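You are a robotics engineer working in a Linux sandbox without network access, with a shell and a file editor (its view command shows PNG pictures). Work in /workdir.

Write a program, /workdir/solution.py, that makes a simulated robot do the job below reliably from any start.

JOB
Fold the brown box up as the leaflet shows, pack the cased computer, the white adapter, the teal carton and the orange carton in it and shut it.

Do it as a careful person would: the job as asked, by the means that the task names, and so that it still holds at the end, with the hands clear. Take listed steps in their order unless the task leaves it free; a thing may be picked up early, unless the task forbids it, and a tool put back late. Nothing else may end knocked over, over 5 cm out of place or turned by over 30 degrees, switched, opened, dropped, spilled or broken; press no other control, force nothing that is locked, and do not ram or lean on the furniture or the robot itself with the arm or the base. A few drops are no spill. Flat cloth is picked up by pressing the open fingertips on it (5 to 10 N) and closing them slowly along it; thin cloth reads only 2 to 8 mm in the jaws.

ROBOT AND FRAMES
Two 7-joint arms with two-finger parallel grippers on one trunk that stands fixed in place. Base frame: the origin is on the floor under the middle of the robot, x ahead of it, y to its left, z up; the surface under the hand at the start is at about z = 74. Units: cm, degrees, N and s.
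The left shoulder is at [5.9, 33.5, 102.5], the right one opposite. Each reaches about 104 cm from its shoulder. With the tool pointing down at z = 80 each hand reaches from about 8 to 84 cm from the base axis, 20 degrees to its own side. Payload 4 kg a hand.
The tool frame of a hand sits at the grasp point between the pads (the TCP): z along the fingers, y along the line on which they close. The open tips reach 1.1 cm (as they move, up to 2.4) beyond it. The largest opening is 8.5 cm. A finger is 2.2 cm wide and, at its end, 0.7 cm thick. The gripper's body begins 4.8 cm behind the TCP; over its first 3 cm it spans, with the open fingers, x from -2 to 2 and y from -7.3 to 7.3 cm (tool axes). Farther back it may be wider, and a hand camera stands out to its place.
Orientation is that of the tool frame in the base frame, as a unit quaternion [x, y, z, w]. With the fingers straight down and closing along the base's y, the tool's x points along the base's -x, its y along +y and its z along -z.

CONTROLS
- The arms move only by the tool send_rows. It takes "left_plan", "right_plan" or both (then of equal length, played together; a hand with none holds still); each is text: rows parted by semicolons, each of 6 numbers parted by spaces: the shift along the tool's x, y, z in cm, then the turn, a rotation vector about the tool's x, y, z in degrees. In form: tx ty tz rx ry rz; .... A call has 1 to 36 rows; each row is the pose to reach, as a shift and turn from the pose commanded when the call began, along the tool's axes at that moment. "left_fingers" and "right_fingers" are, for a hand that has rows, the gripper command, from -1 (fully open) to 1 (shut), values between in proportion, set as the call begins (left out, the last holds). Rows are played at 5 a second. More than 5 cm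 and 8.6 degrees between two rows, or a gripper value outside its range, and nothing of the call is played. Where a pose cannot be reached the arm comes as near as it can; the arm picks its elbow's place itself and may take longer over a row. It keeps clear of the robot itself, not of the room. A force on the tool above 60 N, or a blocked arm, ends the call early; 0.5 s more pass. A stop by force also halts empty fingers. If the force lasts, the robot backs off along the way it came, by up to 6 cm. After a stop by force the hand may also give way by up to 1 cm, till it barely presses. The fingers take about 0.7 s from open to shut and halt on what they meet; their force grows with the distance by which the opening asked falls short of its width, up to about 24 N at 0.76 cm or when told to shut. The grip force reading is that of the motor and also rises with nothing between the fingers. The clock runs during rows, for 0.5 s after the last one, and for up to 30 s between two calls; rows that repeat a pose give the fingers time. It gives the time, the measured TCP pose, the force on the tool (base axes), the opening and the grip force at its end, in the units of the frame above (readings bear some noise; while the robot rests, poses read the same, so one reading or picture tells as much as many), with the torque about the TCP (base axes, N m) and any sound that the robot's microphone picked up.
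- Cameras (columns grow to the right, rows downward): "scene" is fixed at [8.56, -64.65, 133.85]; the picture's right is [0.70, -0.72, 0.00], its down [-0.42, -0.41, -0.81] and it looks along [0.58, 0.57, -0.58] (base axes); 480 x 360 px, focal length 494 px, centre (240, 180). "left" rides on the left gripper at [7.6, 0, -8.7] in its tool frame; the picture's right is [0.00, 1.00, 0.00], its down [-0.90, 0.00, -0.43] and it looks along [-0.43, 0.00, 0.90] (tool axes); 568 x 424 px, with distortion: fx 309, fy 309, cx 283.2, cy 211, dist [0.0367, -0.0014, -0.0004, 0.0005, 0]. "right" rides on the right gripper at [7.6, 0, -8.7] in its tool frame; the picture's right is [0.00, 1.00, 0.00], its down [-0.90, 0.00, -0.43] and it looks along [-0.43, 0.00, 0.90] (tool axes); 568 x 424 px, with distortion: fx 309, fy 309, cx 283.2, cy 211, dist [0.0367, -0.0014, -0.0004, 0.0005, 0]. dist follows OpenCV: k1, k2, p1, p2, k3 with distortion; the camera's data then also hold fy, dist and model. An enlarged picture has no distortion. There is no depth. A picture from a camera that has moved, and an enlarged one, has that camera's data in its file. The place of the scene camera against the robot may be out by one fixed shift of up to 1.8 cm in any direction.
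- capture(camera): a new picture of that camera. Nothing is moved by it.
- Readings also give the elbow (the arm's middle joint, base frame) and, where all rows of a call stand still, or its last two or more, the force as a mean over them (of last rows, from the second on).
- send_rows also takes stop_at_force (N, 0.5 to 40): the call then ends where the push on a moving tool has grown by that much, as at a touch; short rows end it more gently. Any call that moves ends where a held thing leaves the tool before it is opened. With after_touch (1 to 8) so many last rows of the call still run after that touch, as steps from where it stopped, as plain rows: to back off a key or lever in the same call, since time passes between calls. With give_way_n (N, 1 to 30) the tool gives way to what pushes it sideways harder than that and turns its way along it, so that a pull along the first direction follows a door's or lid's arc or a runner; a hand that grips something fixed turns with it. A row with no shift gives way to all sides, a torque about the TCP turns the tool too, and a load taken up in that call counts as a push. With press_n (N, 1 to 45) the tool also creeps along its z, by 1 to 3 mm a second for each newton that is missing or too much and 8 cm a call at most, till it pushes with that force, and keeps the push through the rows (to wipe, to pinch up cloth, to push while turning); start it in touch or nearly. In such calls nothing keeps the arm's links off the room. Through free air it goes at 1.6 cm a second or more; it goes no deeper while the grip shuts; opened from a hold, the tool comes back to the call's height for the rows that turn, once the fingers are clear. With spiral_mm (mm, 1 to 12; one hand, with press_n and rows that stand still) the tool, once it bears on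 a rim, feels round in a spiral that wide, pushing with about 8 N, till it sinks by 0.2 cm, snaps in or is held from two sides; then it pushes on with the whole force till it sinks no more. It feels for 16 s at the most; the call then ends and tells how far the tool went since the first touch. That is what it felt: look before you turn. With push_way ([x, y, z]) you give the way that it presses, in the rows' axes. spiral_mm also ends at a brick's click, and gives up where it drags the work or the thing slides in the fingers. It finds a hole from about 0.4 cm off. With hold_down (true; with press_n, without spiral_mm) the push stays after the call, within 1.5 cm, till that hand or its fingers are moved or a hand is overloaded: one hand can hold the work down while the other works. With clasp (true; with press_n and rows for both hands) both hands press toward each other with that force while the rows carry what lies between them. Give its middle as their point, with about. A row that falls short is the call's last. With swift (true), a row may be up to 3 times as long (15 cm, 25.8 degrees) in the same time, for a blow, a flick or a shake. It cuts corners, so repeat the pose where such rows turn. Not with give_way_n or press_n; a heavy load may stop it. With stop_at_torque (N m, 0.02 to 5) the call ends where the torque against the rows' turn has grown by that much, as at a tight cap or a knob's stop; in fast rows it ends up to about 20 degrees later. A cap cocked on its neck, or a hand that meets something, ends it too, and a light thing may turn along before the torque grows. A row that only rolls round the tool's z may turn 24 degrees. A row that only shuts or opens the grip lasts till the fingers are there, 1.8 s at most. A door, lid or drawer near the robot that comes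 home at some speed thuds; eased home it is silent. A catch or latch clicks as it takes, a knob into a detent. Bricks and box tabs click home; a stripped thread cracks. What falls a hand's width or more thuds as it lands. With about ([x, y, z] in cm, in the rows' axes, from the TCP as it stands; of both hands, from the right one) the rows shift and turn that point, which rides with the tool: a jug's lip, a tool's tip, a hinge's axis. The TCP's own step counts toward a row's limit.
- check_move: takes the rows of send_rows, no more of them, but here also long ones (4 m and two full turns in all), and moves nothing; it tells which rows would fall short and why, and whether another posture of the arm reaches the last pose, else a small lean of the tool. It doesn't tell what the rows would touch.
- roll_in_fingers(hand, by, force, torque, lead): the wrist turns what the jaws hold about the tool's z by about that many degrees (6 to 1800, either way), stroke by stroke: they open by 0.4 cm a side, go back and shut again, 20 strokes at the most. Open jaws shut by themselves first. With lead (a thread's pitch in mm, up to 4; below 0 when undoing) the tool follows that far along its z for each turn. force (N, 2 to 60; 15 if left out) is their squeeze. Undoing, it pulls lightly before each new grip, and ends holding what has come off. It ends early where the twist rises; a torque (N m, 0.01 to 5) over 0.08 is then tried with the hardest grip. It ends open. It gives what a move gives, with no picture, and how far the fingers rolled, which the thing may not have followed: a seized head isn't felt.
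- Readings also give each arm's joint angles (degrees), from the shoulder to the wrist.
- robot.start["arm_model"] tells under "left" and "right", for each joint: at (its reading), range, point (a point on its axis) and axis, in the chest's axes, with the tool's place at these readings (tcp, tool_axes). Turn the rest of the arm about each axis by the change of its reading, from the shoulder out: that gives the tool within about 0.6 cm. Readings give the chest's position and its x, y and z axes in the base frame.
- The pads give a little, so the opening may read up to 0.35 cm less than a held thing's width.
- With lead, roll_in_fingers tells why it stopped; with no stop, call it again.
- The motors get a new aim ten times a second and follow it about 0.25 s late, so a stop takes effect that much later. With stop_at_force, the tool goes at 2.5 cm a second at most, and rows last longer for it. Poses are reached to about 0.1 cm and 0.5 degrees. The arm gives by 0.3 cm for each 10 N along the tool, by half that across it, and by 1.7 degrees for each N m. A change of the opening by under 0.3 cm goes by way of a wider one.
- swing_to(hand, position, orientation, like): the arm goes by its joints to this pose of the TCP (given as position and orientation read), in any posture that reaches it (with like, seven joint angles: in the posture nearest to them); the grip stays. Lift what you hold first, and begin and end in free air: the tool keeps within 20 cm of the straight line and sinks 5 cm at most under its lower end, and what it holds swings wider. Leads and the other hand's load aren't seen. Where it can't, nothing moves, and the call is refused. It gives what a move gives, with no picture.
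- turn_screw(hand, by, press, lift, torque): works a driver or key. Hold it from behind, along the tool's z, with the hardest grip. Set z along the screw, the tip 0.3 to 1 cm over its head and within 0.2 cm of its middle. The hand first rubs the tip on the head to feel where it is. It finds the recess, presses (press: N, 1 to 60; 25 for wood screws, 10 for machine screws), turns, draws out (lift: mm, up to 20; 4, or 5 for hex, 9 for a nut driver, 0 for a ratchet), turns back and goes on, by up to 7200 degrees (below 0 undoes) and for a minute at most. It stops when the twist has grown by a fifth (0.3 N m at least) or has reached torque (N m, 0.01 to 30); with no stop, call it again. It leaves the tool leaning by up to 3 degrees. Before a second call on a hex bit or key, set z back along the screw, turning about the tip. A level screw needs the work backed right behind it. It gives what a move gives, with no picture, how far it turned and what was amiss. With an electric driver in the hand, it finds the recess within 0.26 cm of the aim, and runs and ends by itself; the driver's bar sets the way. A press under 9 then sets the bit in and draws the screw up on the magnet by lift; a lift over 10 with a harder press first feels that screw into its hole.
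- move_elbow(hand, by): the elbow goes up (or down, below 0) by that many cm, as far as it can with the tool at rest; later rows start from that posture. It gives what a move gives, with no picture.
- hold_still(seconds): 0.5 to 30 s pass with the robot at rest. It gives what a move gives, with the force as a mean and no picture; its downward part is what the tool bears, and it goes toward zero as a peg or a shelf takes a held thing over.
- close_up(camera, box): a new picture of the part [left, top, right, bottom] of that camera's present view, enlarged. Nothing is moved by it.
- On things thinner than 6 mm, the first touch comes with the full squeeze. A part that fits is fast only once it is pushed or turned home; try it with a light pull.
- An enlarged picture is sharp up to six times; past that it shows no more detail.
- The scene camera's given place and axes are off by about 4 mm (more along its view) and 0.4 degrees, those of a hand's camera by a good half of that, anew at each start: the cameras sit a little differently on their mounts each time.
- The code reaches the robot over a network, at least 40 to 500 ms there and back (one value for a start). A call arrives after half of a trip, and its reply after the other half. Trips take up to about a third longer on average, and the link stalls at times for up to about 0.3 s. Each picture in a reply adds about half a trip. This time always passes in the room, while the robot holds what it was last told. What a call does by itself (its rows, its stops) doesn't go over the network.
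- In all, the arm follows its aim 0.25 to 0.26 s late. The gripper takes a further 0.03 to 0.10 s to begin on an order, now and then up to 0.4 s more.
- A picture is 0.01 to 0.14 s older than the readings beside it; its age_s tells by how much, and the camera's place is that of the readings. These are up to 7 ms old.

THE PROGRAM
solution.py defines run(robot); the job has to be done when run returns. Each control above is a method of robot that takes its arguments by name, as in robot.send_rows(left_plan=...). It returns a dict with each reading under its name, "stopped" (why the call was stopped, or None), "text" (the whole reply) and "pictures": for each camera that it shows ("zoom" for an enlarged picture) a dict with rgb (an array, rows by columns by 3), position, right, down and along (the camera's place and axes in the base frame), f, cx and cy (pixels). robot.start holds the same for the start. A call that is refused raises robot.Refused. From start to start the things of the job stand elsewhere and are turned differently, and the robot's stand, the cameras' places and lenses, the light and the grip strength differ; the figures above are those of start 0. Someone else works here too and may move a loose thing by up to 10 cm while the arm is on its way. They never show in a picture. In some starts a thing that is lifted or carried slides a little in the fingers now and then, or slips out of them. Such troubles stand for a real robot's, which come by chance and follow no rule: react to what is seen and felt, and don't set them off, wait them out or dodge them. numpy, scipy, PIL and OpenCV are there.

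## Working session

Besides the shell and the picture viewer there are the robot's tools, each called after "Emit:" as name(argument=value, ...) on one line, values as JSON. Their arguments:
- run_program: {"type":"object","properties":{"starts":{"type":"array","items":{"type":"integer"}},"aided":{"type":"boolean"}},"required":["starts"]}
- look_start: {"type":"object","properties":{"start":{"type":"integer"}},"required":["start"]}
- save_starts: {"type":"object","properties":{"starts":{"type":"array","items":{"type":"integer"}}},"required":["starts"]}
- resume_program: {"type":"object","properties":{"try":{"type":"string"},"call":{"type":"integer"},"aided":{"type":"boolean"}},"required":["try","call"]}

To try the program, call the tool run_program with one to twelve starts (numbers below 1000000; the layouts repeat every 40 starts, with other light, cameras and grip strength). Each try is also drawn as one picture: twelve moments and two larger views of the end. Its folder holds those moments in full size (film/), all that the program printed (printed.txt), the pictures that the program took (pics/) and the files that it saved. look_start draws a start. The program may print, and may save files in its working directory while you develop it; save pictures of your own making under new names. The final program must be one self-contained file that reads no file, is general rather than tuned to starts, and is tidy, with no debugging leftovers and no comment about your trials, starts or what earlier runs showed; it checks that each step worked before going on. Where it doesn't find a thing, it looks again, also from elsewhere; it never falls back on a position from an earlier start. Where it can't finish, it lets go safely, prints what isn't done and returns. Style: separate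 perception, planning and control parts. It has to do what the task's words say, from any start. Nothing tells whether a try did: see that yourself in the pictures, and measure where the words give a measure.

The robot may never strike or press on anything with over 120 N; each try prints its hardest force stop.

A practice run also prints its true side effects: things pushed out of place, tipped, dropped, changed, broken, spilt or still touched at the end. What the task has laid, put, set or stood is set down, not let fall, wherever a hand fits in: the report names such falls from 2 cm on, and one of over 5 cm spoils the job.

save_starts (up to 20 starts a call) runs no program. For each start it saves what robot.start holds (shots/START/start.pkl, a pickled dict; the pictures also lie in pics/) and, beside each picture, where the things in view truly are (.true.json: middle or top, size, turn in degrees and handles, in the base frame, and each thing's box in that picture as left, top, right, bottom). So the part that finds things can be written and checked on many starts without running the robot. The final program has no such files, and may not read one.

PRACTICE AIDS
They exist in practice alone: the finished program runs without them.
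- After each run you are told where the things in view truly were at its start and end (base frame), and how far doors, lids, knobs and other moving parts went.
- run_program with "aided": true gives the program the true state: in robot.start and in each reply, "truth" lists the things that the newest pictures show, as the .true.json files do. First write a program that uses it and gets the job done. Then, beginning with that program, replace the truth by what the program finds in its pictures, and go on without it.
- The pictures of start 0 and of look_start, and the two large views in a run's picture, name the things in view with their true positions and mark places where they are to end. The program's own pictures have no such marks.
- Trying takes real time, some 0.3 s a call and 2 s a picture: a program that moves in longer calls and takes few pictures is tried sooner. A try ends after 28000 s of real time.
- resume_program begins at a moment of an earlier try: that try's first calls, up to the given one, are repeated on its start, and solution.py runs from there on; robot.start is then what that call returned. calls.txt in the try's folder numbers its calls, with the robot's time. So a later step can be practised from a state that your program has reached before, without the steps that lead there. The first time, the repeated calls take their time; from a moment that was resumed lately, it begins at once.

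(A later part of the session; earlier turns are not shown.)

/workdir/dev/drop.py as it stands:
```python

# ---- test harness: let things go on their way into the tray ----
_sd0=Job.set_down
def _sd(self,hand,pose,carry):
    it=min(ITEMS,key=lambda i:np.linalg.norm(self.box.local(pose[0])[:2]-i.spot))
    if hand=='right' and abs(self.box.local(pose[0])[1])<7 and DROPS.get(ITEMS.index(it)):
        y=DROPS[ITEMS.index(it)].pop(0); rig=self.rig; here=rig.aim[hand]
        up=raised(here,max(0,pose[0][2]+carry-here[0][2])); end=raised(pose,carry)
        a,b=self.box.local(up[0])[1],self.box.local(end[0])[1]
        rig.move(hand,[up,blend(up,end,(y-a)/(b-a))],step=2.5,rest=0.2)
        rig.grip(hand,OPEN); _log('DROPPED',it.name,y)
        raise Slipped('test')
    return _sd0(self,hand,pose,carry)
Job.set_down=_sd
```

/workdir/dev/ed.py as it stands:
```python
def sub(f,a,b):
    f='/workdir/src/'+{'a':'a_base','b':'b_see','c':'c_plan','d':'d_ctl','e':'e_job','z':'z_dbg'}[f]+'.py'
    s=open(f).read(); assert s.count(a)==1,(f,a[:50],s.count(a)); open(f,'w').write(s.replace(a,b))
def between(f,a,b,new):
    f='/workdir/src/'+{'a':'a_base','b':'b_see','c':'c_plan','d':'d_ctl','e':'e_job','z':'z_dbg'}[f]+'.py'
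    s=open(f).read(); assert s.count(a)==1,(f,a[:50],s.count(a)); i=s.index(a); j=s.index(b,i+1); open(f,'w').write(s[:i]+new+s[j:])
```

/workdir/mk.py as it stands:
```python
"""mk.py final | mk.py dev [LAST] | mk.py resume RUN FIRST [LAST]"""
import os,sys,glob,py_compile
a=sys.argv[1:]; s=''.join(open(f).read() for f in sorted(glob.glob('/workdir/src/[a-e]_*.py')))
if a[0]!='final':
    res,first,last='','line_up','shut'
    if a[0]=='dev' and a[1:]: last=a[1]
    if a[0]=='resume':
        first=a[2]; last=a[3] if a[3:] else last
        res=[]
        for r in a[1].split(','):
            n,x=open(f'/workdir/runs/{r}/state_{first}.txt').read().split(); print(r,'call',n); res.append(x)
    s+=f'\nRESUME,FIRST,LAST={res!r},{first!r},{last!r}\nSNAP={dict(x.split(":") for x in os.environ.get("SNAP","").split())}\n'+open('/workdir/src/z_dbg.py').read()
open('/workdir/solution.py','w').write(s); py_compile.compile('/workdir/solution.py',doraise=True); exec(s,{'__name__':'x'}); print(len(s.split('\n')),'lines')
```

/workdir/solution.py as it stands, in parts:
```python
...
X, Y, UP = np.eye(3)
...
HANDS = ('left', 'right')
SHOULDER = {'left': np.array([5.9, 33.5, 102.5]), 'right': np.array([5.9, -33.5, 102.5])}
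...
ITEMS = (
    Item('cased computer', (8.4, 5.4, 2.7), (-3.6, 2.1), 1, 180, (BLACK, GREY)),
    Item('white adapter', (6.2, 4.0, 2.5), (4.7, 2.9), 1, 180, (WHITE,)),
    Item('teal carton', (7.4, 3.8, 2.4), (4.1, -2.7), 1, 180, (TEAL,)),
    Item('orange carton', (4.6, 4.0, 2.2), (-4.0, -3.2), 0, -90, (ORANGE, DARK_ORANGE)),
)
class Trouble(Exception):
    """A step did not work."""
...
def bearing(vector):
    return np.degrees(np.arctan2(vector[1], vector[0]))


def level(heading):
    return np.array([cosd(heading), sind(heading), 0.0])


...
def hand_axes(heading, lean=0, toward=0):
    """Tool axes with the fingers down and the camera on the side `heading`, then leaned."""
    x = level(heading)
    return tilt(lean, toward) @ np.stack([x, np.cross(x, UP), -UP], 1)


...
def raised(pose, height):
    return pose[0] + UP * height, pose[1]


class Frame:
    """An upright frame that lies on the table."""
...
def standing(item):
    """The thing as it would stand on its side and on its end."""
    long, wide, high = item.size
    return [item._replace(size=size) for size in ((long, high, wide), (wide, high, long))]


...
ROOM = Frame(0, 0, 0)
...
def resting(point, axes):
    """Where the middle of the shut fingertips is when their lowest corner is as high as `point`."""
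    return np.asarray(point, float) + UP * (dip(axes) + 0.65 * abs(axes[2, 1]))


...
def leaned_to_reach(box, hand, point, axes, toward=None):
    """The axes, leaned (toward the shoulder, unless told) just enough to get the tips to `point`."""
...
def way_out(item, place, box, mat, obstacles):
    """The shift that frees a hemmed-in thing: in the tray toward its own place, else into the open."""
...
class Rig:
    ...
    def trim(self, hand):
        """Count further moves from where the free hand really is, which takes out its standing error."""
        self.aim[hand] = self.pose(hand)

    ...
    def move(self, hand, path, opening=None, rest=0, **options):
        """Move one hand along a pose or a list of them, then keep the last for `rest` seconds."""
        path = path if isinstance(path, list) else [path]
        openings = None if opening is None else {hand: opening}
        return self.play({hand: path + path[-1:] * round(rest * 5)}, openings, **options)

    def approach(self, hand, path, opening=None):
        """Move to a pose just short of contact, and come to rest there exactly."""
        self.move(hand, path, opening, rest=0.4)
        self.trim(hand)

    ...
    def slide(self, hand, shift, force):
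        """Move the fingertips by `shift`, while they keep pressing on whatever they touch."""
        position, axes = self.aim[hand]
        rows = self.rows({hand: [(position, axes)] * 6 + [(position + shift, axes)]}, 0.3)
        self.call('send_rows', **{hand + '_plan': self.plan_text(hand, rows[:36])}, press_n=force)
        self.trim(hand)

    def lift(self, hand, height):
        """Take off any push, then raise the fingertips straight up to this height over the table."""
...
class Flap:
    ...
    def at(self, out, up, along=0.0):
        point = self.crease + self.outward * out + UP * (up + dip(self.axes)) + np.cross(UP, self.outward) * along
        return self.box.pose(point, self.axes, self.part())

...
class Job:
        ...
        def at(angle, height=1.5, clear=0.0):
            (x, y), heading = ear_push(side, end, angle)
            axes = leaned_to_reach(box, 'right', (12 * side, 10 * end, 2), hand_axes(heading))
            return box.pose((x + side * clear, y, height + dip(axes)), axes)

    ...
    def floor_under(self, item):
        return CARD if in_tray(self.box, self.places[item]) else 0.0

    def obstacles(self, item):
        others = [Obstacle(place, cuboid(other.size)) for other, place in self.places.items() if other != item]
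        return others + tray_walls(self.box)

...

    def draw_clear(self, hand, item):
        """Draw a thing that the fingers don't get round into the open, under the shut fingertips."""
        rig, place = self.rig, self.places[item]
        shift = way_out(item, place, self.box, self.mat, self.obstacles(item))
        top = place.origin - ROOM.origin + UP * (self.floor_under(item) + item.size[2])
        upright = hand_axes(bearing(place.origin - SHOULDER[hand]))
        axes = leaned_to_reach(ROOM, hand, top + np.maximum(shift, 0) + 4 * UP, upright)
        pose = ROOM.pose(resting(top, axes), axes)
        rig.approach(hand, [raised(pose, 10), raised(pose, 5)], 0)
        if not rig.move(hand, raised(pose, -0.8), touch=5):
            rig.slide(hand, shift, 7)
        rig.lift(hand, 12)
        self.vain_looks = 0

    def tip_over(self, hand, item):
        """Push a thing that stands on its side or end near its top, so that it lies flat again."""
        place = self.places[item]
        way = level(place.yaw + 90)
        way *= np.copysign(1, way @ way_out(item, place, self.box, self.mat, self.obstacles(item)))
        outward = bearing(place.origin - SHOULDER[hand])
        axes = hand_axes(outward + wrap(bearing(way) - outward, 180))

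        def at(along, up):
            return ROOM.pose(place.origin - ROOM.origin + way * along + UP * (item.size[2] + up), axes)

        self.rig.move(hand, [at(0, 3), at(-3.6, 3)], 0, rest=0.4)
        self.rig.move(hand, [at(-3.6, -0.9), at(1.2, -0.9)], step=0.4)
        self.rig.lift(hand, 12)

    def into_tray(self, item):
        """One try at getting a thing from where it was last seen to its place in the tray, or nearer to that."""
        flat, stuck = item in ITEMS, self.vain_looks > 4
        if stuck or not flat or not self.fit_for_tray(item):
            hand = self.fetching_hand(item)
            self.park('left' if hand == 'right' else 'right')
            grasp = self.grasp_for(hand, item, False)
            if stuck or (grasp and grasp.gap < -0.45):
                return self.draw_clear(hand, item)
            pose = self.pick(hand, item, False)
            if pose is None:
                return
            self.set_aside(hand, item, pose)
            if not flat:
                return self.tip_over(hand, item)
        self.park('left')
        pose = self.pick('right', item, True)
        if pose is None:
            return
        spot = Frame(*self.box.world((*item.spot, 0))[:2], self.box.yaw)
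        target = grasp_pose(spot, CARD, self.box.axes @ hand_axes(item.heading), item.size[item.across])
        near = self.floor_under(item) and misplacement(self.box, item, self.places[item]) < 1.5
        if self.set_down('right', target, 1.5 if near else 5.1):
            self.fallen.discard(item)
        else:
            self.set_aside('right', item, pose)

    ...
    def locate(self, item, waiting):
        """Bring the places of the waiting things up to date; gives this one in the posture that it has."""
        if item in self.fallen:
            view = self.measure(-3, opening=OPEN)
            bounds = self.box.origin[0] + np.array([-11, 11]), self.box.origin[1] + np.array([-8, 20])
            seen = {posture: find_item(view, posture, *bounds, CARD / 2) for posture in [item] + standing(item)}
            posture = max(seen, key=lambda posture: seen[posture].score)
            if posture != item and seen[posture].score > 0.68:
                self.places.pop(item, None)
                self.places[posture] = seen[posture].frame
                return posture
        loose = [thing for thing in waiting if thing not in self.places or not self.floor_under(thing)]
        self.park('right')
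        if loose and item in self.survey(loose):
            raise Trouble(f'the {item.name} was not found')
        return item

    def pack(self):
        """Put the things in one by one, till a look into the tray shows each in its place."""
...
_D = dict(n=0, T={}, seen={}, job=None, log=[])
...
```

```bash
cd /workdir; cp dev/solution_081.py solution.py; sed -n '/DROPPED/,$p' runs/084_start100/trace.txt | grep -v "park\|adapter\|teal\|orange\|follow_box\|view_box\|survey L" | sed 's/|stopped in row [0-9]* ([a-z]* hand): the force on the tool changed by as much as was asked.*\(along as the t[a-z ]*\|measured one\.\?\)/|TOUCH/; s/into_tray\.//; s/pack\.//; s/find_item cased computer/fi/' | cut -c1-130 | head -62; grep "tip_over" runs/084_start100/trace.txt | cut -c1-130 | sed -n 1,18p
```

```text
DROPPED cased computer -6.0
329 t797 grip R [-1. -6. 6.] F[0 0 0] o8.50 
    fi 0.41 55.63 -12.42 -3.20 ERR 0.43 0.48 -0.20
    fi 0.42 55.64 -12.67 179.60 ERR 0.44 0.23 2.60
    fi 0.76 55.43 -12.85 -2.40 ERR 0.23 0.05 0.60
    fi 0.57 54.12 -12.73 -0.40 ERR -1.08 0.17 2.60
335 t811 draw_clear.approach R [-0.9 -4.1 10.9] F[0 0 0] o0.00 
336 t814 draw_clear R [-1. -4.2 5.8] F[1 0 3] o0.00 |TOUCH
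337 t821 draw_clear.slide R [-3.7 1.7 5.7] F[2 -3 6] o0.00 comp[57.9,-18.7,77.0]177t91
338 t823 draw_clear.lift R [-3.7 2. 11.6] F[0 0 -1] o0.00 
    fi 0.32 60.55 -20.61 145.20 ERR 2.65 -1.91 -31.80
    fi 0.41 58.74 -20.50 1.60 ERR 0.84 -1.80 4.60
    fi 0.72 58.06 -18.67 -1.60 ERR 0.16 0.03 1.40
    fi 0.56 56.79 -17.89 -3.20 ERR -1.11 0.81 -0.20
344 t837 pick.approach R [-3.6 1.8 10.5] F[-1 0 0] o8.50 
345 t837 pick.look  LFE90
    fi 0.65 58.21 -18.67 -2.80 ERR 0.31 0.03 0.20
346 t840 pick.approach R [-3.9 1.5 7.3] F[0 0 -1] o8.50 
    fi 0.63 58.34 -18.63 -3.20 ERR 0.44 0.07 -0.20
348 t843 pick R [-3.8 1.8 7.3] F[0 -1 0] o5.31 
349 t845 pick R [-3.9 1.7 3.9] F[0 0 0] o5.31 
350 t847 pick.grip R [-3.9 1.7 4. ] F[0 0 0] o2.69 
351 t850 set_aside._sd.set_down R [2.2 -14. 9. ] F[0 0 -2] o2.69 comp[51.8,-3.0,82.1]177t90
352 t854 set_aside._sd.set_down R [2. -13.9 3.7] F[1 0 0] o2.69 |TOUCH[52.0,-3.0,76.7]177t90
353 t856 _sd.set_down.grip R [1.9 -13.9 3.6] F[0 0 0] o3.65 
354 t858 _sd.set_down.lift R [1.8 -14. 8. ] F[0 0 0] o3.65 
355 t861 tip_over R [2.4 -10.5 8.5] F[0 1 0] o0.01 
356 t867 tip_over R [2.1 -15.1 4.4] F[-1 1 0] o0.01 comp[52.2,0.7,76.7]177t90
357 t869 tip_over.lift R [2.2 -15.3 11.9] F[0 1 1] o0.01 
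    fi none
    fi 0.52 52.47 0.88 -3.60 ERR 0.27 0.18 -0.60
    fi 0.79 52.42 0.62 -3.20 ERR 0.22 -0.08 -0.20
    fi 0.45 53.20 -1.91 161.20 ERR 1.00 -2.61 -15.80
364 t887 pick.approach L [2.1 -17.5 10.6] F[0 0 0] o8.50 
    fi 0.68 52.62 0.73 -2.80 ERR 0.42 0.03 0.20
366 t889 pick.approach L [1.9 -17.8 7. ] F[0 0 -1] o8.50 
    fi 0.56 52.65 0.73 -3.20 ERR 0.45 0.03 -0.20
368 t892 pick L [1.7 -17.7 6.9] F[0 0 0] o5.35 
369 t894 pick L [1.6 -17.7 3.6] F[1 0 -1] o5.35 
370 t896 pick.grip L [1.6 -17.7 3.6] F[0 0 0] o2.67 
371 t898 set_aside._sd.set_down L [1.8 -13.8 7.4] F[0 1 -2] o2.67 comp[52.0,-3.1,80.5]177t90
372 t901 set_aside._sd.set_down L [1.9 -13.9 3.6] F[1 -1 1] o2.67 |TOUCH[51.9,-3.0,76.7]176t90
373 t903 _sd.set_down.grip L [1.8 -13.9 3.5] F[0 0 0] o3.63 
374 t905 _sd.set_down.lift L [2. -13.9 8. ] F[1 0 0] o3.63 
375 t908 tip_over L [2.2 -10.6 8.3] F[0 0 0] o0.00 
376 t914 tip_over L [1.9 -15.3 4.4] F[1 -1 0] o0.00 comp[52.2,0.9,76.7]178t90
377 t916 tip_over.lift L [1.9 -15.2 12. ] F[1 0 0] o0.00 
    fi 0.21 58.90 -11.84 167.20 ERR 6.80 -12.84 -9.80
    fi 0.53 52.09 1.32 -1.20 ERR -0.01 0.32 1.80
    fi 0.78 52.33 1.02 -2.80 ERR 0.23 0.02 0.20
    fi 0.44 53.18 -1.80 160.40 ERR 1.08 -2.80 -16.60
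384 t933 pick.approach L [2.2 -18.2 10.5] F[0 0 0] o8.50 
    fi 0.68 52.56 1.13 -2.80 ERR 0.46 0.13 0.20
386 t936 pick.approach L [1.9 -18. 7. ] F[0 0 -1] o8.50 
    fi 0.57 52.59 1.13 -2.80 ERR 0.49 0.13 0.20
388 t938 pick L [1.8 -18. 6.9] F[0 0 0] o5.31 
389 t941 pick L [1.9 -18.1 3.2] F[0 0 0] o5.31 
390 t942 pick.grip L [1.8 -18. 3.3] F[0 0 0] o2.69 
391 t945 set_aside._sd.set_down L [1.9 -14.1 7.3] F[0 0 -2] o2.69 comp[52.0,-2.8,80.7]177t90
392 t948 set_aside._sd.set_down L [1.9 -14.1 3.3] F[0 -1 -2] o2.69 |TOUCH[52.1,-2.9,76.7]178t90
393 t949 _sd.set_down.grip L [1.9 -14. 3.3] F[0 0 0] o3.63 
394 t951 _sd.set_down.lift L [2. -14. 8.1] F[0 1 0] o3.63 
355 t861 pack.into_tray.tip_over R [2.4 -10.5 8.5] F[0 1 0] o0.01 
356 t867 pack.into_tray.tip_over R [2.1 -15.1 4.4] F[-1 1 0] o0.01 comp[52.2,0.7,76.7]177t90
357 t869 into_tray.tip_over.lift R [2.2 -15.3 11.9] F[0 1 1] o0.01 
375 t908 pack.into_tray.tip_over L [2.2 -10.6 8.3] F[0 0 0] o0.00 
376 t914 pack.into_tray.tip_over L [1.9 -15.3 4.4] F[1 -1 0] o0.00 comp[52.2,0.9,76.7]178t90
377 t916 into_tray.tip_over.lift L [1.9 -15.2 12. ] F[1 0 0] o0.00 
395 t955 pack.into_tray.tip_over L [2.2 -10.4 8.3] F[0 1 0] o0.00 
396 t960 pack.into_tray.tip_over L [1.9 -15.1 4.4] F[0 0 0] o0.00 comp[52.3,0.7,76.7]177t90
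397 t962 into_tray.tip_over.lift L [1.9 -15. 12. ] F[0 0 0] o0.00 
415 t1001 pack.into_tray.tip_over L [2.3 -10.3 8.3] F[0 1 0] o0.02 
416 t1007 pack.into_tray.tip_over L [1.8 -15.2 4.5] F[1 0 0] o0.02 comp[51.9,0.8,76.7]-179t90
417 t1009 into_tray.tip_over.lift L [1.7 -15.2 12. ] F[1 0 0] o0.02 
435 t1048 pack.into_tray.tip_over L [2.1 -17.5 8.3] F[0 -1 0] o0.00 
436 t1054 pack.into_tray.tip_over L [2. -12.7 4.4] F[0 0 0] o0.00 comp[52.0,-6.7,76.7]-180t90
437 t1056 into_tray.tip_over.lift L [1.8 -12.7 11.8] F[0 1 0] o0.00 
465 t1122 pack.into_tray.tip_over L [2. -10.7 8.4] F[0 1 0] o0.00 
466 t1127 pack.into_tray.tip_over L [1.9 -15.4 4.5] F[1 1 0] o0.00 comp[52.1,0.9,76.7]-180t90
467 t1129 into_tray.tip_over.lift L [1.7 -15.6 12.1] F[0 -1 0] o0.00 
```

```bash
cd /workdir && python3 - <<'EOF'
exec(open('dev/ed.py').read())
sub('e','''        """Push a thing that stands on its side or end near its top, so that it lies flat again."""''',
'''        """Lay a standing thing flat with a push that rises as its face has to; a level one would only slide it."""''')
sub('e','''        self.rig.move(hand, [at(0, 3), at(-3.6, 3)], 0, rest=0.4)
        self.rig.move(hand, [at(-3.6, -0.9), at(1.2, -0.9)], step=0.4)
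''','''        self.rig.approach(hand, [at(0, 3), at(-3.4, 3)], 0)
        self.rig.move(hand, [at(-3.4, -2.6), at(-3, -2.6), at(-1, -0.6), at(0.5, -0.1), at(2, -0.1)], step=0.3)
''')
EOF
sed -n '352,356p' runs/084_start100/calls.txt
python3 mk.py resume 068_start100 pack pack && echo "DROPS={1:[-6.2],2:[-6.0],3:[-6.3]}" >> solution.py && cat dev/drop.py >> solution.py && cat >> solution.py <<'EOF'
def run(robot):
    job=Job(robot)
    for h in HANDS: job.rig.trim(h)
    job.box=Frame(54.3,-17,180); job.fallen={ITEMS[0]}; job.move_tray=lambda g:None
    n=[0]; t0=job.tip_over
    def t(hand,item):
        t0(hand,item); n[0]+=1
        if n[0]>5: raise Trouble('enough')
    job.tip_over=t
    it=standing(ITEMS[0])[0]; job.places.pop(ITEMS[0]); job.places[it]=Frame(52.1,-3.0,177); job.tip_over('right',it); job.places.pop(it)
    if _D['T']['cased computer'].get('tilt',0)%180>45: return
    try: job.pack()
    except Trouble as e: print(e)
EOF
```

```text
352 853.9 s send_rows
353 855.6 s send_rows
354 857.6 s send_rows
355 861.3 s send_rows
356 866.8 s send_rows
068_start100 call 283
1901 lines
```

Emit:
resume_program(try="084_start100", call=354, aided=true)

```text
start 100: the program ran to its end; ended at 1764 s after 387 calls; force stops 0; side effects: none; picture: runs/085_start100/film.png
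truly, at the start (base frame, cm): brown box middle [51.5, -9.8, 74.1], turned -180.0 degrees; cased computer middle [43.3, 36.2, 75.3], turned 173.0 degrees; brown box inside top [51.5, -9.9, 74.3], turned -180.0 degrees; white adapter middle [50.7, 23.5, 75.2], turned -89.0 degrees; teal carton middle [67.4, 22.8, 75.2], turned 113.0 degrees; orange carton middle [52.9, 11.9, 75.1], turned -20.0 degrees; brown box right front ear middle [39.7, -0.2, 74.1], turned to 0.0 degrees (shut 90.0, open 0.0); brown box right side middle [39.8, -9.8, 74.1], turned to 0.0 degrees (shut 90.0, open 0.0); brown box front wall middle [51.4, -0.3, 74.1], turned to -0.0 degrees (shut 90.0, open 0.0); brown box wall top middle [51.4, 2.1, 74.1], turned to -0.0 degrees (shut 90.0, open 0.0); brown box inner wall middle [51.4, 4.4, 74.1], turned to 0.0 degrees (shut 90.0, open 0.0); brown box right back ear middle [39.8, -19.2, 74.1], turned to 0.0 degrees (shut 90.0, open 0.0); brown box back wall middle [51.5, -19.3, 74.1], turned to -0.0 degrees (shut 90.0, open 0.0); brown box right lid wing middle [40.8, -28.5, 74.1], turned to 0.0 degrees (shut 90.0, open 0.0); brown box left front ear middle [63.1, -0.1, 74.1], turned to 0.0 degrees (shut 90.0, open 0.0); brown box left side middle [63.2, -9.7, 74.1], turned to 0.0 degrees (shut 90.0, open 0.0)
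truly, at the end (base frame, cm): brown box middle [53.7, -14.8, 74.1], turned 172.0 degrees; cased computer middle [57.0, -17.4, 75.6], turned 172.0 degrees; brown box inside top [53.7, -15.0, 74.3], turned 172.0 degrees; white adapter middle [54.8, 1.8, 76.0], turned 160.0 degrees; teal carton middle [67.4, 22.8, 75.2], turned 113.0 degrees; orange carton middle [52.9, 11.9, 75.1], turned -20.0 degrees; brown box right side middle [44.1, -13.5, 76.2], turned to 88.7 degrees (shut 90.0, open 0.0); brown box right lid wing middle [42.5, -28.7, 82.3], turned to 89.7 degrees (shut 90.0, open 0.0); brown box right back ear middle [45.4, -21.1, 76.2], turned to 82.9 degrees (shut 90.0, open 0.0); brown box wall top middle [54.7, -7.8, 78.3], turned to 82.4 degrees (shut 90.0, open 0.0); brown box lid middle [51.5, -30.7, 80.9], turned to 7.2 degrees (shut 90.0, open 0.0); brown box inner wall middle [54.7, -8.2, 76.3], turned to 96.6 degrees (shut 90.0, open 0.0); brown box front wall middle [54.8, -7.5, 76.2], turned to 89.3 degrees (shut 90.0, open 0.0); brown box back wall middle [52.5, -23.9, 75.3], turned to 33.5 degrees (shut 90.0, open 0.0); brown box lid flap middle [50.8, -35.9, 87.0], turned to 51.1 degrees (shut 90.0, open 0.0); brown box left back ear middle [60.0, -23.0, 76.2], turned to 85.6 degrees (shut 90.0, open 0.0)
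truly, parts that move: brown box right front ear turns from 90 (shut) to 0 (open) degrees: 0 at the start, 0 to 0 on the way, 0 at the end; brown box right side turns from 90 (shut) to 0 (open) degrees: 0 at the start, 0 to 88.8 on the way, 88.7 at the end; brown box front wall turns from 90 (shut) to 0 (open) degrees: -0 at the start, -0 to 89.5 on the way, 89.3 at the end; brown box wall top turns from 90 (shut) to 0 (open) degrees: -0 at the start, -0 to 82.4 on the way, 82.4 at the end; brown box inner wall turns from 90 (shut) to 0 (open) degrees: 0 at the start, 0 to 99.1 on the way, 96.6 at the end; brown box right back ear turns from 90 (shut) to 0 (open) degrees: 0 at the start, 0 to 83.9 on the way, 82.9 at the end; brown box back wall turns from 90 (shut) to 0 (open) degrees: -0 at the start, -0 to 39.2 on the way, 33.5 at the end; brown box right lid wing turns from 90 (shut) to 0 (open) degrees: 0 at the start, 0 to 89.7 on the way, 89.7 at the end
the white adapter could not be packed
```

```bash
cd /workdir; cp dev/solution_081.py solution.py; grep "DROPPED\|draw_clear\|tip_over\|TROUBLE\|pick.grip\|_sd.grip" runs/085_start100/trace.txt | grep -v "approach\|lift" | sed 's/|stopped in row [0-9]* ([a-z]* hand): the force on the tool changed by as much as was asked.*\(along as the t[a-z ]*\|measured one\.\?\)/|TOUCH/; s/into_tray\.//; s/pack\.//' | cut -c1-170 | head -44
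```

```text
285 t866 t.tip_over R [2.2 -14.1 5.2] F[0 0 0] o0.00 box[53.7,-14.8,74.1]172t0 comp[55.4,-4.4,75.3]172t0 BW34
286 t868 t.tip_over R [2.1 -16. 5.3] F[0 0 0] o0.00 
298 t901 draw_clear L [-0.2 -10.5 2.7] F[0 0 1] o0.00 |TOUCH
299 t906 draw_clear.slide L [0.1 -14.2 2.8] F[0 3 5] o0.00 comp[55.6,-0.7,75.3]172t0
316 t944 pick.grip R [0.2 -14.3 0.5] F[0 0 0] o5.40 
334 t986 pick.grip L [8.1 -37.2 0.8] F[0 0 0] o3.99 
346 t1015 pick.grip R [1.7 -14.4 0.7] F[0 0 0] o4.01 
348 t1020 _sd.grip R [3.2 -6. 6.3] F[0 0 0] o8.50 adap[54.8,-11.8,76.3]168t90
DROPPED white adapter -6.2
361 t1046 pick.grip R [-0.7 -3.1 1.9] F[0 0 0] o6.20 adap[55.1,-11.9,76.3]169t90
375 t1075 pick.grip R [-0.8 -3.8 1.8] F[0 0 0] o6.21 adap[55.1,-11.5,76.3]160t90
389 t1104 pick.grip R [-0.8 -4. 2. ] F[0 -1 1] o6.20 
395 t1124 t.tip_over R [2. -14.3 4. ] F[0 0 -1] o0.00 adap[54.8,1.8,76.0]160t90
396 t1126 t.tip_over R [1.7 -15.9 4.1] F[0 0 0] o0.00 
TROUBLE the white adapter could not be packed
```

```bash
cd /workdir && head -6 runs/085_start100/trace.txt | cut -c1-200; sed -n '/DROPPED/,$p' runs/085_start100/trace.txt | grep -v "park\|computer\|teal c\|orange\|follow_box\|view_box\|survey L" | sed 's/|stopped in row [0-9]* ([a-z]* hand): the force on the tool changed by as much as was asked.*\(along as the t[a-z ]*\|measured one\.\?\)/|TOUCH/; s/into_tray\.//; s/pack\.//; s/find_item white adapter/fi/' | cut -c1-120 | head -72
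```

```text
box[53.6,-15.3,74.1]172t0 comp[55.4,-4.7,75.3]173t0 teal[67.4,22.8,75.2]113t0 WT82 FW89 IW97 RS89 LS88 RBE83 BW37 LBE86 RW90 LID8
284 t858 t.tip_over.approach R [2.6 -10.6 8.4] F[0 1 0] o0.00 LW96 LF51
285 t866 t.tip_over R [2.2 -14.1 5.2] F[0 0 0] o0.00 box[53.7,-14.8,74.1]172t0 comp[55.4,-4.4,75.3]172t0 BW34
286 t868 t.tip_over R [2.1 -16. 5.3] F[0 0 0] o0.00 
287 t870 t.tip_over.lift R [2.1 -16. 11.9] F[0 1 0] o0.00 
===== pack [ 19  11  25 104 -10  46  11] [37 42  5 75 -4 63 55]
DROPPED white adapter -6.2
349 t1022 grip R [3.2 -6. 6.3] F[0 0 0] o8.50 
    fi 0.53 55.21 -11.01 171.60 ERR 0.41 0.79 3.60
    fi 0.49 55.02 -12.45 -10.80 ERR 0.22 -0.65 1.20
    fi 0.84 54.99 -11.76 168.40 ERR 0.19 0.04 0.40
    fi 0.60 53.91 -11.58 167.60 ERR -0.89 0.22 -0.40
355 t1036 pick.approach R [-0.5 -3. 9. ] F[0 0 0] o8.50 
    fi 0.71 55.02 -11.71 168.00 ERR 0.22 0.09 0.00
357 t1038 pick.approach R [-0.7 -3.2 5.3] F[0 0 -1] o8.50 
    fi 0.58 55.16 -11.73 168.40 ERR 0.36 0.07 0.40
359 t1041 pick R [-0.8 -3.2 5.4] F[1 1 0] o8.50 
360 t1043 pick R [-0.7 -3.1 1.9] F[0 0 0] o8.50 
361 t1046 pick.grip R [-0.7 -3.1 1.9] F[0 0 0] o6.20 adap[55.1,-11.9,76.3]169t90
362 t1048 set_aside._sd.set_down R [0.9 -8.9 6.9] F[1 -2 0] o0.00 |stopped in row 7 (right hand): the held thing left th
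363 t1050 grip R [0.8 -8.7 7. ] F[0 0 0] o8.50 
    fi 0.44 55.43 -10.31 160.80 ERR 0.63 0.99 -0.20
    fi 0.45 55.32 -10.63 161.20 ERR 0.52 0.67 0.20
    fi 0.84 54.96 -11.23 160.40 ERR 0.16 0.07 -0.60
    fi 0.61 54.00 -11.00 160.80 ERR -0.80 0.30 -0.20
369 t1066 pick.approach R [-0.8 -3.5 8.9] F[0 0 0] o8.50 
    fi 0.72 55.02 -11.18 160.40 ERR 0.22 0.12 -0.60
371 t1068 pick.approach R [-0.3 -3.6 5.3] F[0 0 0] o8.50 
    fi 0.55 55.12 -11.18 159.60 ERR 0.32 0.12 -1.40
373 t1070 pick R [-0.8 -3.7 5.4] F[0 -1 0] o8.50 
374 t1073 pick R [-0.8 -3.8 1.8] F[0 0 0] o8.50 
375 t1075 pick.grip R [-0.8 -3.8 1.8] F[0 0 0] o6.21 adap[55.1,-11.5,76.3]160t90
376 t1077 set_aside._sd.set_down R [0.6 -8.7 7.2] F[1 -1 1] o0.03 |stopped in row 7 (right hand): the held thing left th
377 t1080 grip R [0.4 -8.5 7.2] F[0 0 0] o8.50 
    fi 0.48 55.61 -9.91 160.40 ERR 0.61 0.99 -0.60
    fi 0.50 55.62 -10.25 158.80 ERR 0.62 0.65 -2.20
    fi 0.84 55.22 -10.87 160.80 ERR 0.22 0.03 -0.20
    fi 0.61 54.24 -10.67 160.40 ERR -0.76 0.23 -0.60
383 t1094 pick.approach R [-0.9 -3.8 8.8] F[0 0 0] o8.50 
    fi 0.69 55.25 -10.75 160.00 ERR 0.25 0.15 -1.00
385 t1097 pick.approach R [-0.6 -4.2 5.3] F[0 0 -1] o8.50 
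    fi 0.52 55.32 -10.82 160.00 ERR 0.32 0.08 -1.00
387 t1099 pick R [-0.9 -4. 5.3] F[0 -1 0] o8.50 
388 t1102 pick R [-0.8 -4. 2. ] F[0 -1 0] o8.50 
389 t1104 pick.grip R [-0.8 -4. 2. ] F[0 -1 1] o6.20 
390 t1107 set_aside._sd.set_down R [2. -13.9 7. ] F[0 0 0] o6.20 adap[53.8,-0.9,81.3]160t90
391 t1110 set_aside._sd.set_down R [2. -13.9 1.7] F[0 0 0] o6.20 |TOUCH[53.8,-0.9,76.0]160t90
392 t1112 _sd.set_down.grip R [2. -13.9 1.7] F[0 0 0] o7.12 
393 t1114 _sd.set_down.lift R [2.1 -14. 8.2] F[0 0 0] o7.12 
394 t1116 t.tip_over.approach R [2.5 -10.8 6.8] F[0 1 0] o0.00 
395 t1124 t.tip_over R [2. -14.3 4. ] F[0 0 -1] o0.00 adap[54.8,1.8,76.0]160t90
396 t1126 t.tip_over R [1.7 -15.9 4.1] F[0 0 0] o0.00 
397 t1128 t.tip_over.lift R [1.8 -15.7 12.3] F[-1 0 1] o0.00 
    fi none
    fi 0.41 54.84 1.80 160.40 ERR 0.04 -0.00 0.40
    fi 0.64 54.94 1.72 160.00 ERR 0.14 -0.08 0.00
    fi 0.41 54.04 0.90 -21.20 ERR -0.76 -0.90 -1.20
    fi 0.48 55.28 1.75 160.40 ERR 0.48 -0.05 0.40
    fi 0.51 55.08 1.58 156.80 ERR 0.28 -0.22 -3.20
    fi 0.45 55.40 2.03 160.40 ERR 0.60 0.23 0.40
411 t1162 pick.approach R [1. -16.5 7.7] F[0 0 -1] o8.50 
    fi 0.32 53.97 1.58 158.00 ERR -0.83 -0.22 -2.00
    fi none
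    fi 0.41 54.92 1.79 162.00 ERR 0.12 -0.01 2.00
    fi 0.65 54.95 1.71 160.00 ERR 0.15 -0.09 0.00
    fi 0.42 54.03 0.92 -20.00 ERR -0.77 -0.88 0.00
    fi 0.49 55.22 1.78 161.60 ERR 0.42 -0.02 1.60
    fi 0.53 55.15 1.54 157.60 ERR 0.35 -0.26 -2.40
    fi 0.44 55.43 2.06 162.00 ERR 0.63 0.26 2.00
426 t1196 pick.approach R [1.3 -16.4 7.7] F[0 0 -1] o8.50 
    fi 0.31 53.98 1.61 155.60 ERR -0.82 -0.19 -4.40
    fi none
    fi 0.42 54.89 1.86 162.00 ERR 0.09 0.06 2.00
    fi 0.65 54.95 1.74 159.60 ERR 0.15 -0.06 -0.40
    fi 0.41 54.06 0.92 -20.40 ERR -0.74 -0.88 -0.40
    fi 0.49 55.28 1.74 161.60 ERR 0.48 -0.06 1.60
    fi 0.56 55.17 1.56 158.80 ERR 0.37 -0.24 -1.20
    fi 0.45 55.40 2.02 159.20 ERR 0.60 0.22 -0.80
```

```bash
cd /workdir && python3 - <<'EOF'
exec(open('dev/ed.py').read())
between('e','    def draw_clear(self, hand, item):','    def into_tray(self, item):','''    def stroke(self, hand, item, shift, offset=0.0):
        """Feel for the top of a thing with the shut fingertips, `offset` from its middle, and draw them by `shift`."""
        rig, place = self.rig, self.places[item]
        top = place.origin - ROOM.origin + offset + UP * (self.floor_under(item) + item.size[2])
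        upright = hand_axes(bearing(place.origin - SHOULDER[hand]))
        axes = leaned_to_reach(ROOM, hand, top + np.maximum(shift, 0) + 4 * UP, upright)
        pose = ROOM.pose(resting(top, axes), axes)
        rig.approach(hand, [raised(pose, 8), raised(pose, 5)], 0)
        if not rig.move(hand, raised(pose, 1.5 - item.size[2]), touch=5):
            rig.slide(hand, shift, 7)
        rig.lift(hand, 12)
        self.vain_looks = 0

    def draw_clear(self, hand, item):
        """Draw a thing that the fingers don't get round into the open."""
        self.stroke(hand, item, way_out(item, self.places[item], self.box, self.mat, self.obstacles(item)))

    def tip_over(self, hand, item):
        """Lay a standing thing flat, by the edge of its top; pushed from the side it would only slide."""
        place = self.places[item]
        way = level(place.yaw + 90)
        way *= np.copysign(1, way @ way_out(item, place, self.box, self.mat, self.obstacles(item)))
        self.stroke(hand, item, 3.6 * way, (item.size[1] / 2 - 0.1) * way)

''')
sub('e','''            if posture != item and seen[posture].score > 0.68:''','''            if seen[posture].score > max(0.6, seen[item].score + 0.1):''')
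EOF
python3 mk.py resume 068_start100 pack pack && echo "DROPS={0:[-6.0],1:[-6.2],2:[-6.0]}" >> solution.py && cat dev/drop.py >> solution.py && cat >> solution.py <<'EOF'
_t0=Job.tip_over; _N={}
def _t(self,hand,item):
    _t0(self,hand,item); _N[item.name]=_N.get(item.name,0)+1
    if _N[item.name]>1: raise Trouble('tipped twice')
Job.tip_over=_t
_l0=Job.locate
def _l(self,item,waiting):
    _N['l'+item.name]=_N.get('l'+item.name,0)+1
    if item==ITEMS[3] or _N['l'+item.name]>7: raise Trouble('test over')
    return _l0(self,item,waiting)
Job.locate=_l
EOF
```

```text
068_start100 call 283
1896 lines
```

Emit:
resume_program(try="068_start100", call=283, aided=true)

```text
start 100: the program ran to its end; ended at 1154 s after 206 calls; force stops 0; side effects: none; picture: runs/086_start100/film.png
truly, at the start (base frame, cm): brown box middle [51.5, -9.8, 74.1], turned -180.0 degrees; cased computer middle [43.3, 36.2, 75.3], turned 173.0 degrees; brown box inside top [51.5, -9.9, 74.3], turned -180.0 degrees; white adapter middle [50.7, 23.5, 75.2], turned -89.0 degrees; teal carton middle [67.4, 22.8, 75.2], turned 113.0 degrees; orange carton middle [52.9, 11.9, 75.1], turned -20.0 degrees; brown box right front ear middle [39.7, -0.2, 74.1], turned to 0.0 degrees (shut 90.0, open 0.0); brown box right side middle [39.8, -9.8, 74.1], turned to 0.0 degrees (shut 90.0, open 0.0); brown box front wall middle [51.4, -0.3, 74.1], turned to -0.0 degrees (shut 90.0, open 0.0); brown box wall top middle [51.4, 2.1, 74.1], turned to -0.0 degrees (shut 90.0, open 0.0); brown box inner wall middle [51.4, 4.4, 74.1], turned to 0.0 degrees (shut 90.0, open 0.0); brown box right back ear middle [39.8, -19.2, 74.1], turned to 0.0 degrees (shut 90.0, open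 0.0); brown box back wall middle [51.5, -19.3, 74.1], turned to -0.0 degrees (shut 90.0, open 0.0); brown box right lid wing middle [40.8, -28.5, 74.1], turned to 0.0 degrees (shut 90.0, open 0.0); brown box left front ear middle [63.1, -0.1, 74.1], turned to 0.0 degrees (shut 90.0, open 0.0); brown box left side middle [63.2, -9.7, 74.1], turned to 0.0 degrees (shut 90.0, open 0.0)
truly, at the end (base frame, cm): brown box middle [54.3, -16.9, 74.1], turned -180.0 degrees; cased computer middle [58.0, -19.0, 75.6], turned -180.0 degrees; brown box inside top [54.3, -17.1, 74.3], turned -180.0 degrees; white adapter middle [49.7, -20.0, 75.5], turned 180.0 degrees; teal carton middle [50.1, -14.0, 75.5], turned 1.0 degrees; orange carton middle [52.9, 11.9, 75.1], turned -20.0 degrees; brown box right lid wing middle [45.1, -31.6, 82.8], turned to 89.7 degrees (shut 90.0, open 0.0); brown box lid flap middle [54.3, -37.2, 88.0], turned to 51.1 degrees (shut 90.0, open 0.0); brown box lid middle [54.3, -32.5, 81.5], turned to 5.8 degrees (shut 90.0, open 0.0); brown box wall top middle [54.3, -9.8, 78.3], turned to 81.2 degrees (shut 90.0, open 0.0); brown box right side middle [44.6, -16.9, 76.2], turned to 88.7 degrees (shut 90.0, open 0.0); brown box right back ear middle [46.9, -24.2, 76.2], turned to 83.7 degrees (shut 90.0, open 0.0); brown box left lid wing middle [63.3, -31.6, 82.8], turned to 96.4 degrees (shut 90.0, open 0.0); brown box inner wall middle [54.3, -10.2, 76.3], turned to 97.7 degrees (shut 90.0, open 0.0); brown box back wall middle [54.3, -25.9, 75.4], turned to 38.5 degrees (shut 90.0, open 0.0); brown box front wall middle [54.3, -9.5, 76.2], turned to 89.3 degrees (shut 90.0, open 0.0)
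truly, parts that move: brown box right front ear turns from 90 (shut) to 0 (open) degrees: 0 at the start, 0 to 0 on the way, 0 at the end; brown box right side turns from 90 (shut) to 0 (open) degrees: 0 at the start, 0 to 88.8 on the way, 88.7 at the end; brown box front wall turns from 90 (shut) to 0 (open) degrees: -0 at the start, -0 to 89.5 on the way, 89.3 at the end; brown box wall top turns from 90 (shut) to 0 (open) degrees: -0 at the start, -0 to 81.4 on the way, 81.2 at the end; brown box inner wall turns from 90 (shut) to 0 (open) degrees: 0 at the start, 0 to 99.2 on the way, 97.7 at the end; brown box right back ear turns from 90 (shut) to 0 (open) degrees: 0 at the start, 0 to 83.9 on the way, 83.7 at the end; brown box back wall turns from 90 (shut) to 0 (open) degrees: -0 at the start, -0 to 39.2 on the way, 38.5 at the end; brown box right lid wing turns from 90 (shut) to 0 (open) degrees: 0 at the start, 0 to 89.7 on the way, 89.7 at the end
Stopped: test over. Not done: pack the four things, shut the lid.
```

```bash
cd /workdir; cp dev/solution_081.py solution.py; R=$(ls -d runs/* | tail -1); echo $R; grep "DROPPED\|draw_clear\|tip_over\|TROUBLE\|pick.grip\|_sd.grip\|held thing" $R/trace.txt | grep -v "approach\|lift" | sed 's/|stopped in row [0-9]* ([a-z]* hand): the force on the tool changed by as much as was asked.*\(along as the t[a-z ]*\|measured one\.\?\)/|TOUCH/; s/into_tray\.//; s/pack\.//' | cut -c1-150 | head -50
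```

```text
runs/086_start100
308 t749 pick.grip L [10.4 -53.3 0.7] F[0 0 0] o5.41 
320 t776 pick.grip R [2.2 -14.4 0.6] F[0 0 1] o5.38 
321 t779 _sd R [-0.7 -6.1 6. ] F[0 -1 1] o0.00 |stopped in row 8 (right hand): the held thing left the tool; the commanded pose is now the measured on
323 t783 _sd.grip R [-0.7 -5.9 5.9] F[0 0 0] o8.50 
DROPPED cased computer -6.0
340 t821 pick.grip R [2.3 -14.4 0.6] F[0 0 0] o5.43 comp[51.9,-2.4,75.4]172t0
358 t862 pick.grip L [3.4 -40.1 0.9] F[0 0 0] o4.03 
370 t889 pick.grip R [1.6 -14.4 0.7] F[0 0 0] o4.03 adap[52.8,-2.6,75.2]-89t0
372 t894 _sd.grip R [3.1 -6.4 6. ] F[0 0 0] o8.50 adap[50.8,-14.1,77.4]92t90
DROPPED white adapter -6.2
385 t918 pick.grip R [3.3 -2.7 4.7] F[0 0 0] o2.48 adap[50.8,-14.1,77.4]36t90
391 t934 _t.tip_over.stroke R [1.9 -15.2 6.3] F[0 0 1] o0.02 |TOUCH[52.0,-2.9,77.1]-98t90
392 t939 tip_over.stroke.slide R [1.5 -18.8 5.4] F[0 0 0] o0.02 adap[51.9,-2.3,75.2]-96t0
409 t976 pick.grip R [2.1 -14.7 0.8] F[0 0 0] o4.01 adap[52.3,-2.3,75.2]-96t0
427 t1017 pick.grip L [-13.5 -39.6 0.8] F[0 0 0] o3.83 teal[67.7,22.9,75.2]113t0
439 t1045 pick.grip R [2. -14.2 0.9] F[0 0 1] o3.80 
441 t1051 _sd.grip R [3.4 -5.8 6.2] F[0 0 0] o8.48 teal[51.9,-13.3,76.2]5t90
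DROPPED teal carton -6.0
454 t1075 pick.grip R [2.5 -3.6 2.2] F[0 0 0] o2.38 
460 t1090 _t.tip_over.stroke R [2. -15.2 3.8] F[0 0 1] o0.01 |TOUCH
461 t1095 tip_over.stroke.slide R [2.4 -18.7 2.4] F[1 0 0] o0.01 teal[52.3,-1.6,75.2]9t0
478 t1130 pick.grip R [2. -15.3 0.8] F[0 0 1] o3.83 
TROUBLE test over
```

```bash
cd /workdir && python3 mk.py final && awk 'length>120' solution.py | wc -l; python3 - <<'EOF'
import ast,re
s=open('/workdir/solution.py').read(); t=ast.parse(s)
names=[n.name for n in ast.walk(t) if isinstance(n,(ast.FunctionDef,ast.ClassDef))]+[x.id for n in t.body if isinstance(n,ast.Assign) for tg in n.targets for x in ast.walk(tg) if isinstance(x,ast.Name)]
print('unused',[n for n in set(names) if len(re.findall(r'\b'+n+r'\b',s))<2])
print([l for l in s.split('\n') if re.search(r'truth|open\(|pickle|debug|misses\b.*self|self\.misses',l)])
EOF
cp solution.py dev/solution_087.py; rm -rf dev/src_087; cp -r src dev/src_087; md5sum solution.py; diff dev/solution_081.py solution.py | grep -c '^[<>]'
```

```text
1805 lines
0
unused []
[]
3439cca05f115e7c0bc8f7ac6b2b7c7c  solution.py
110
```

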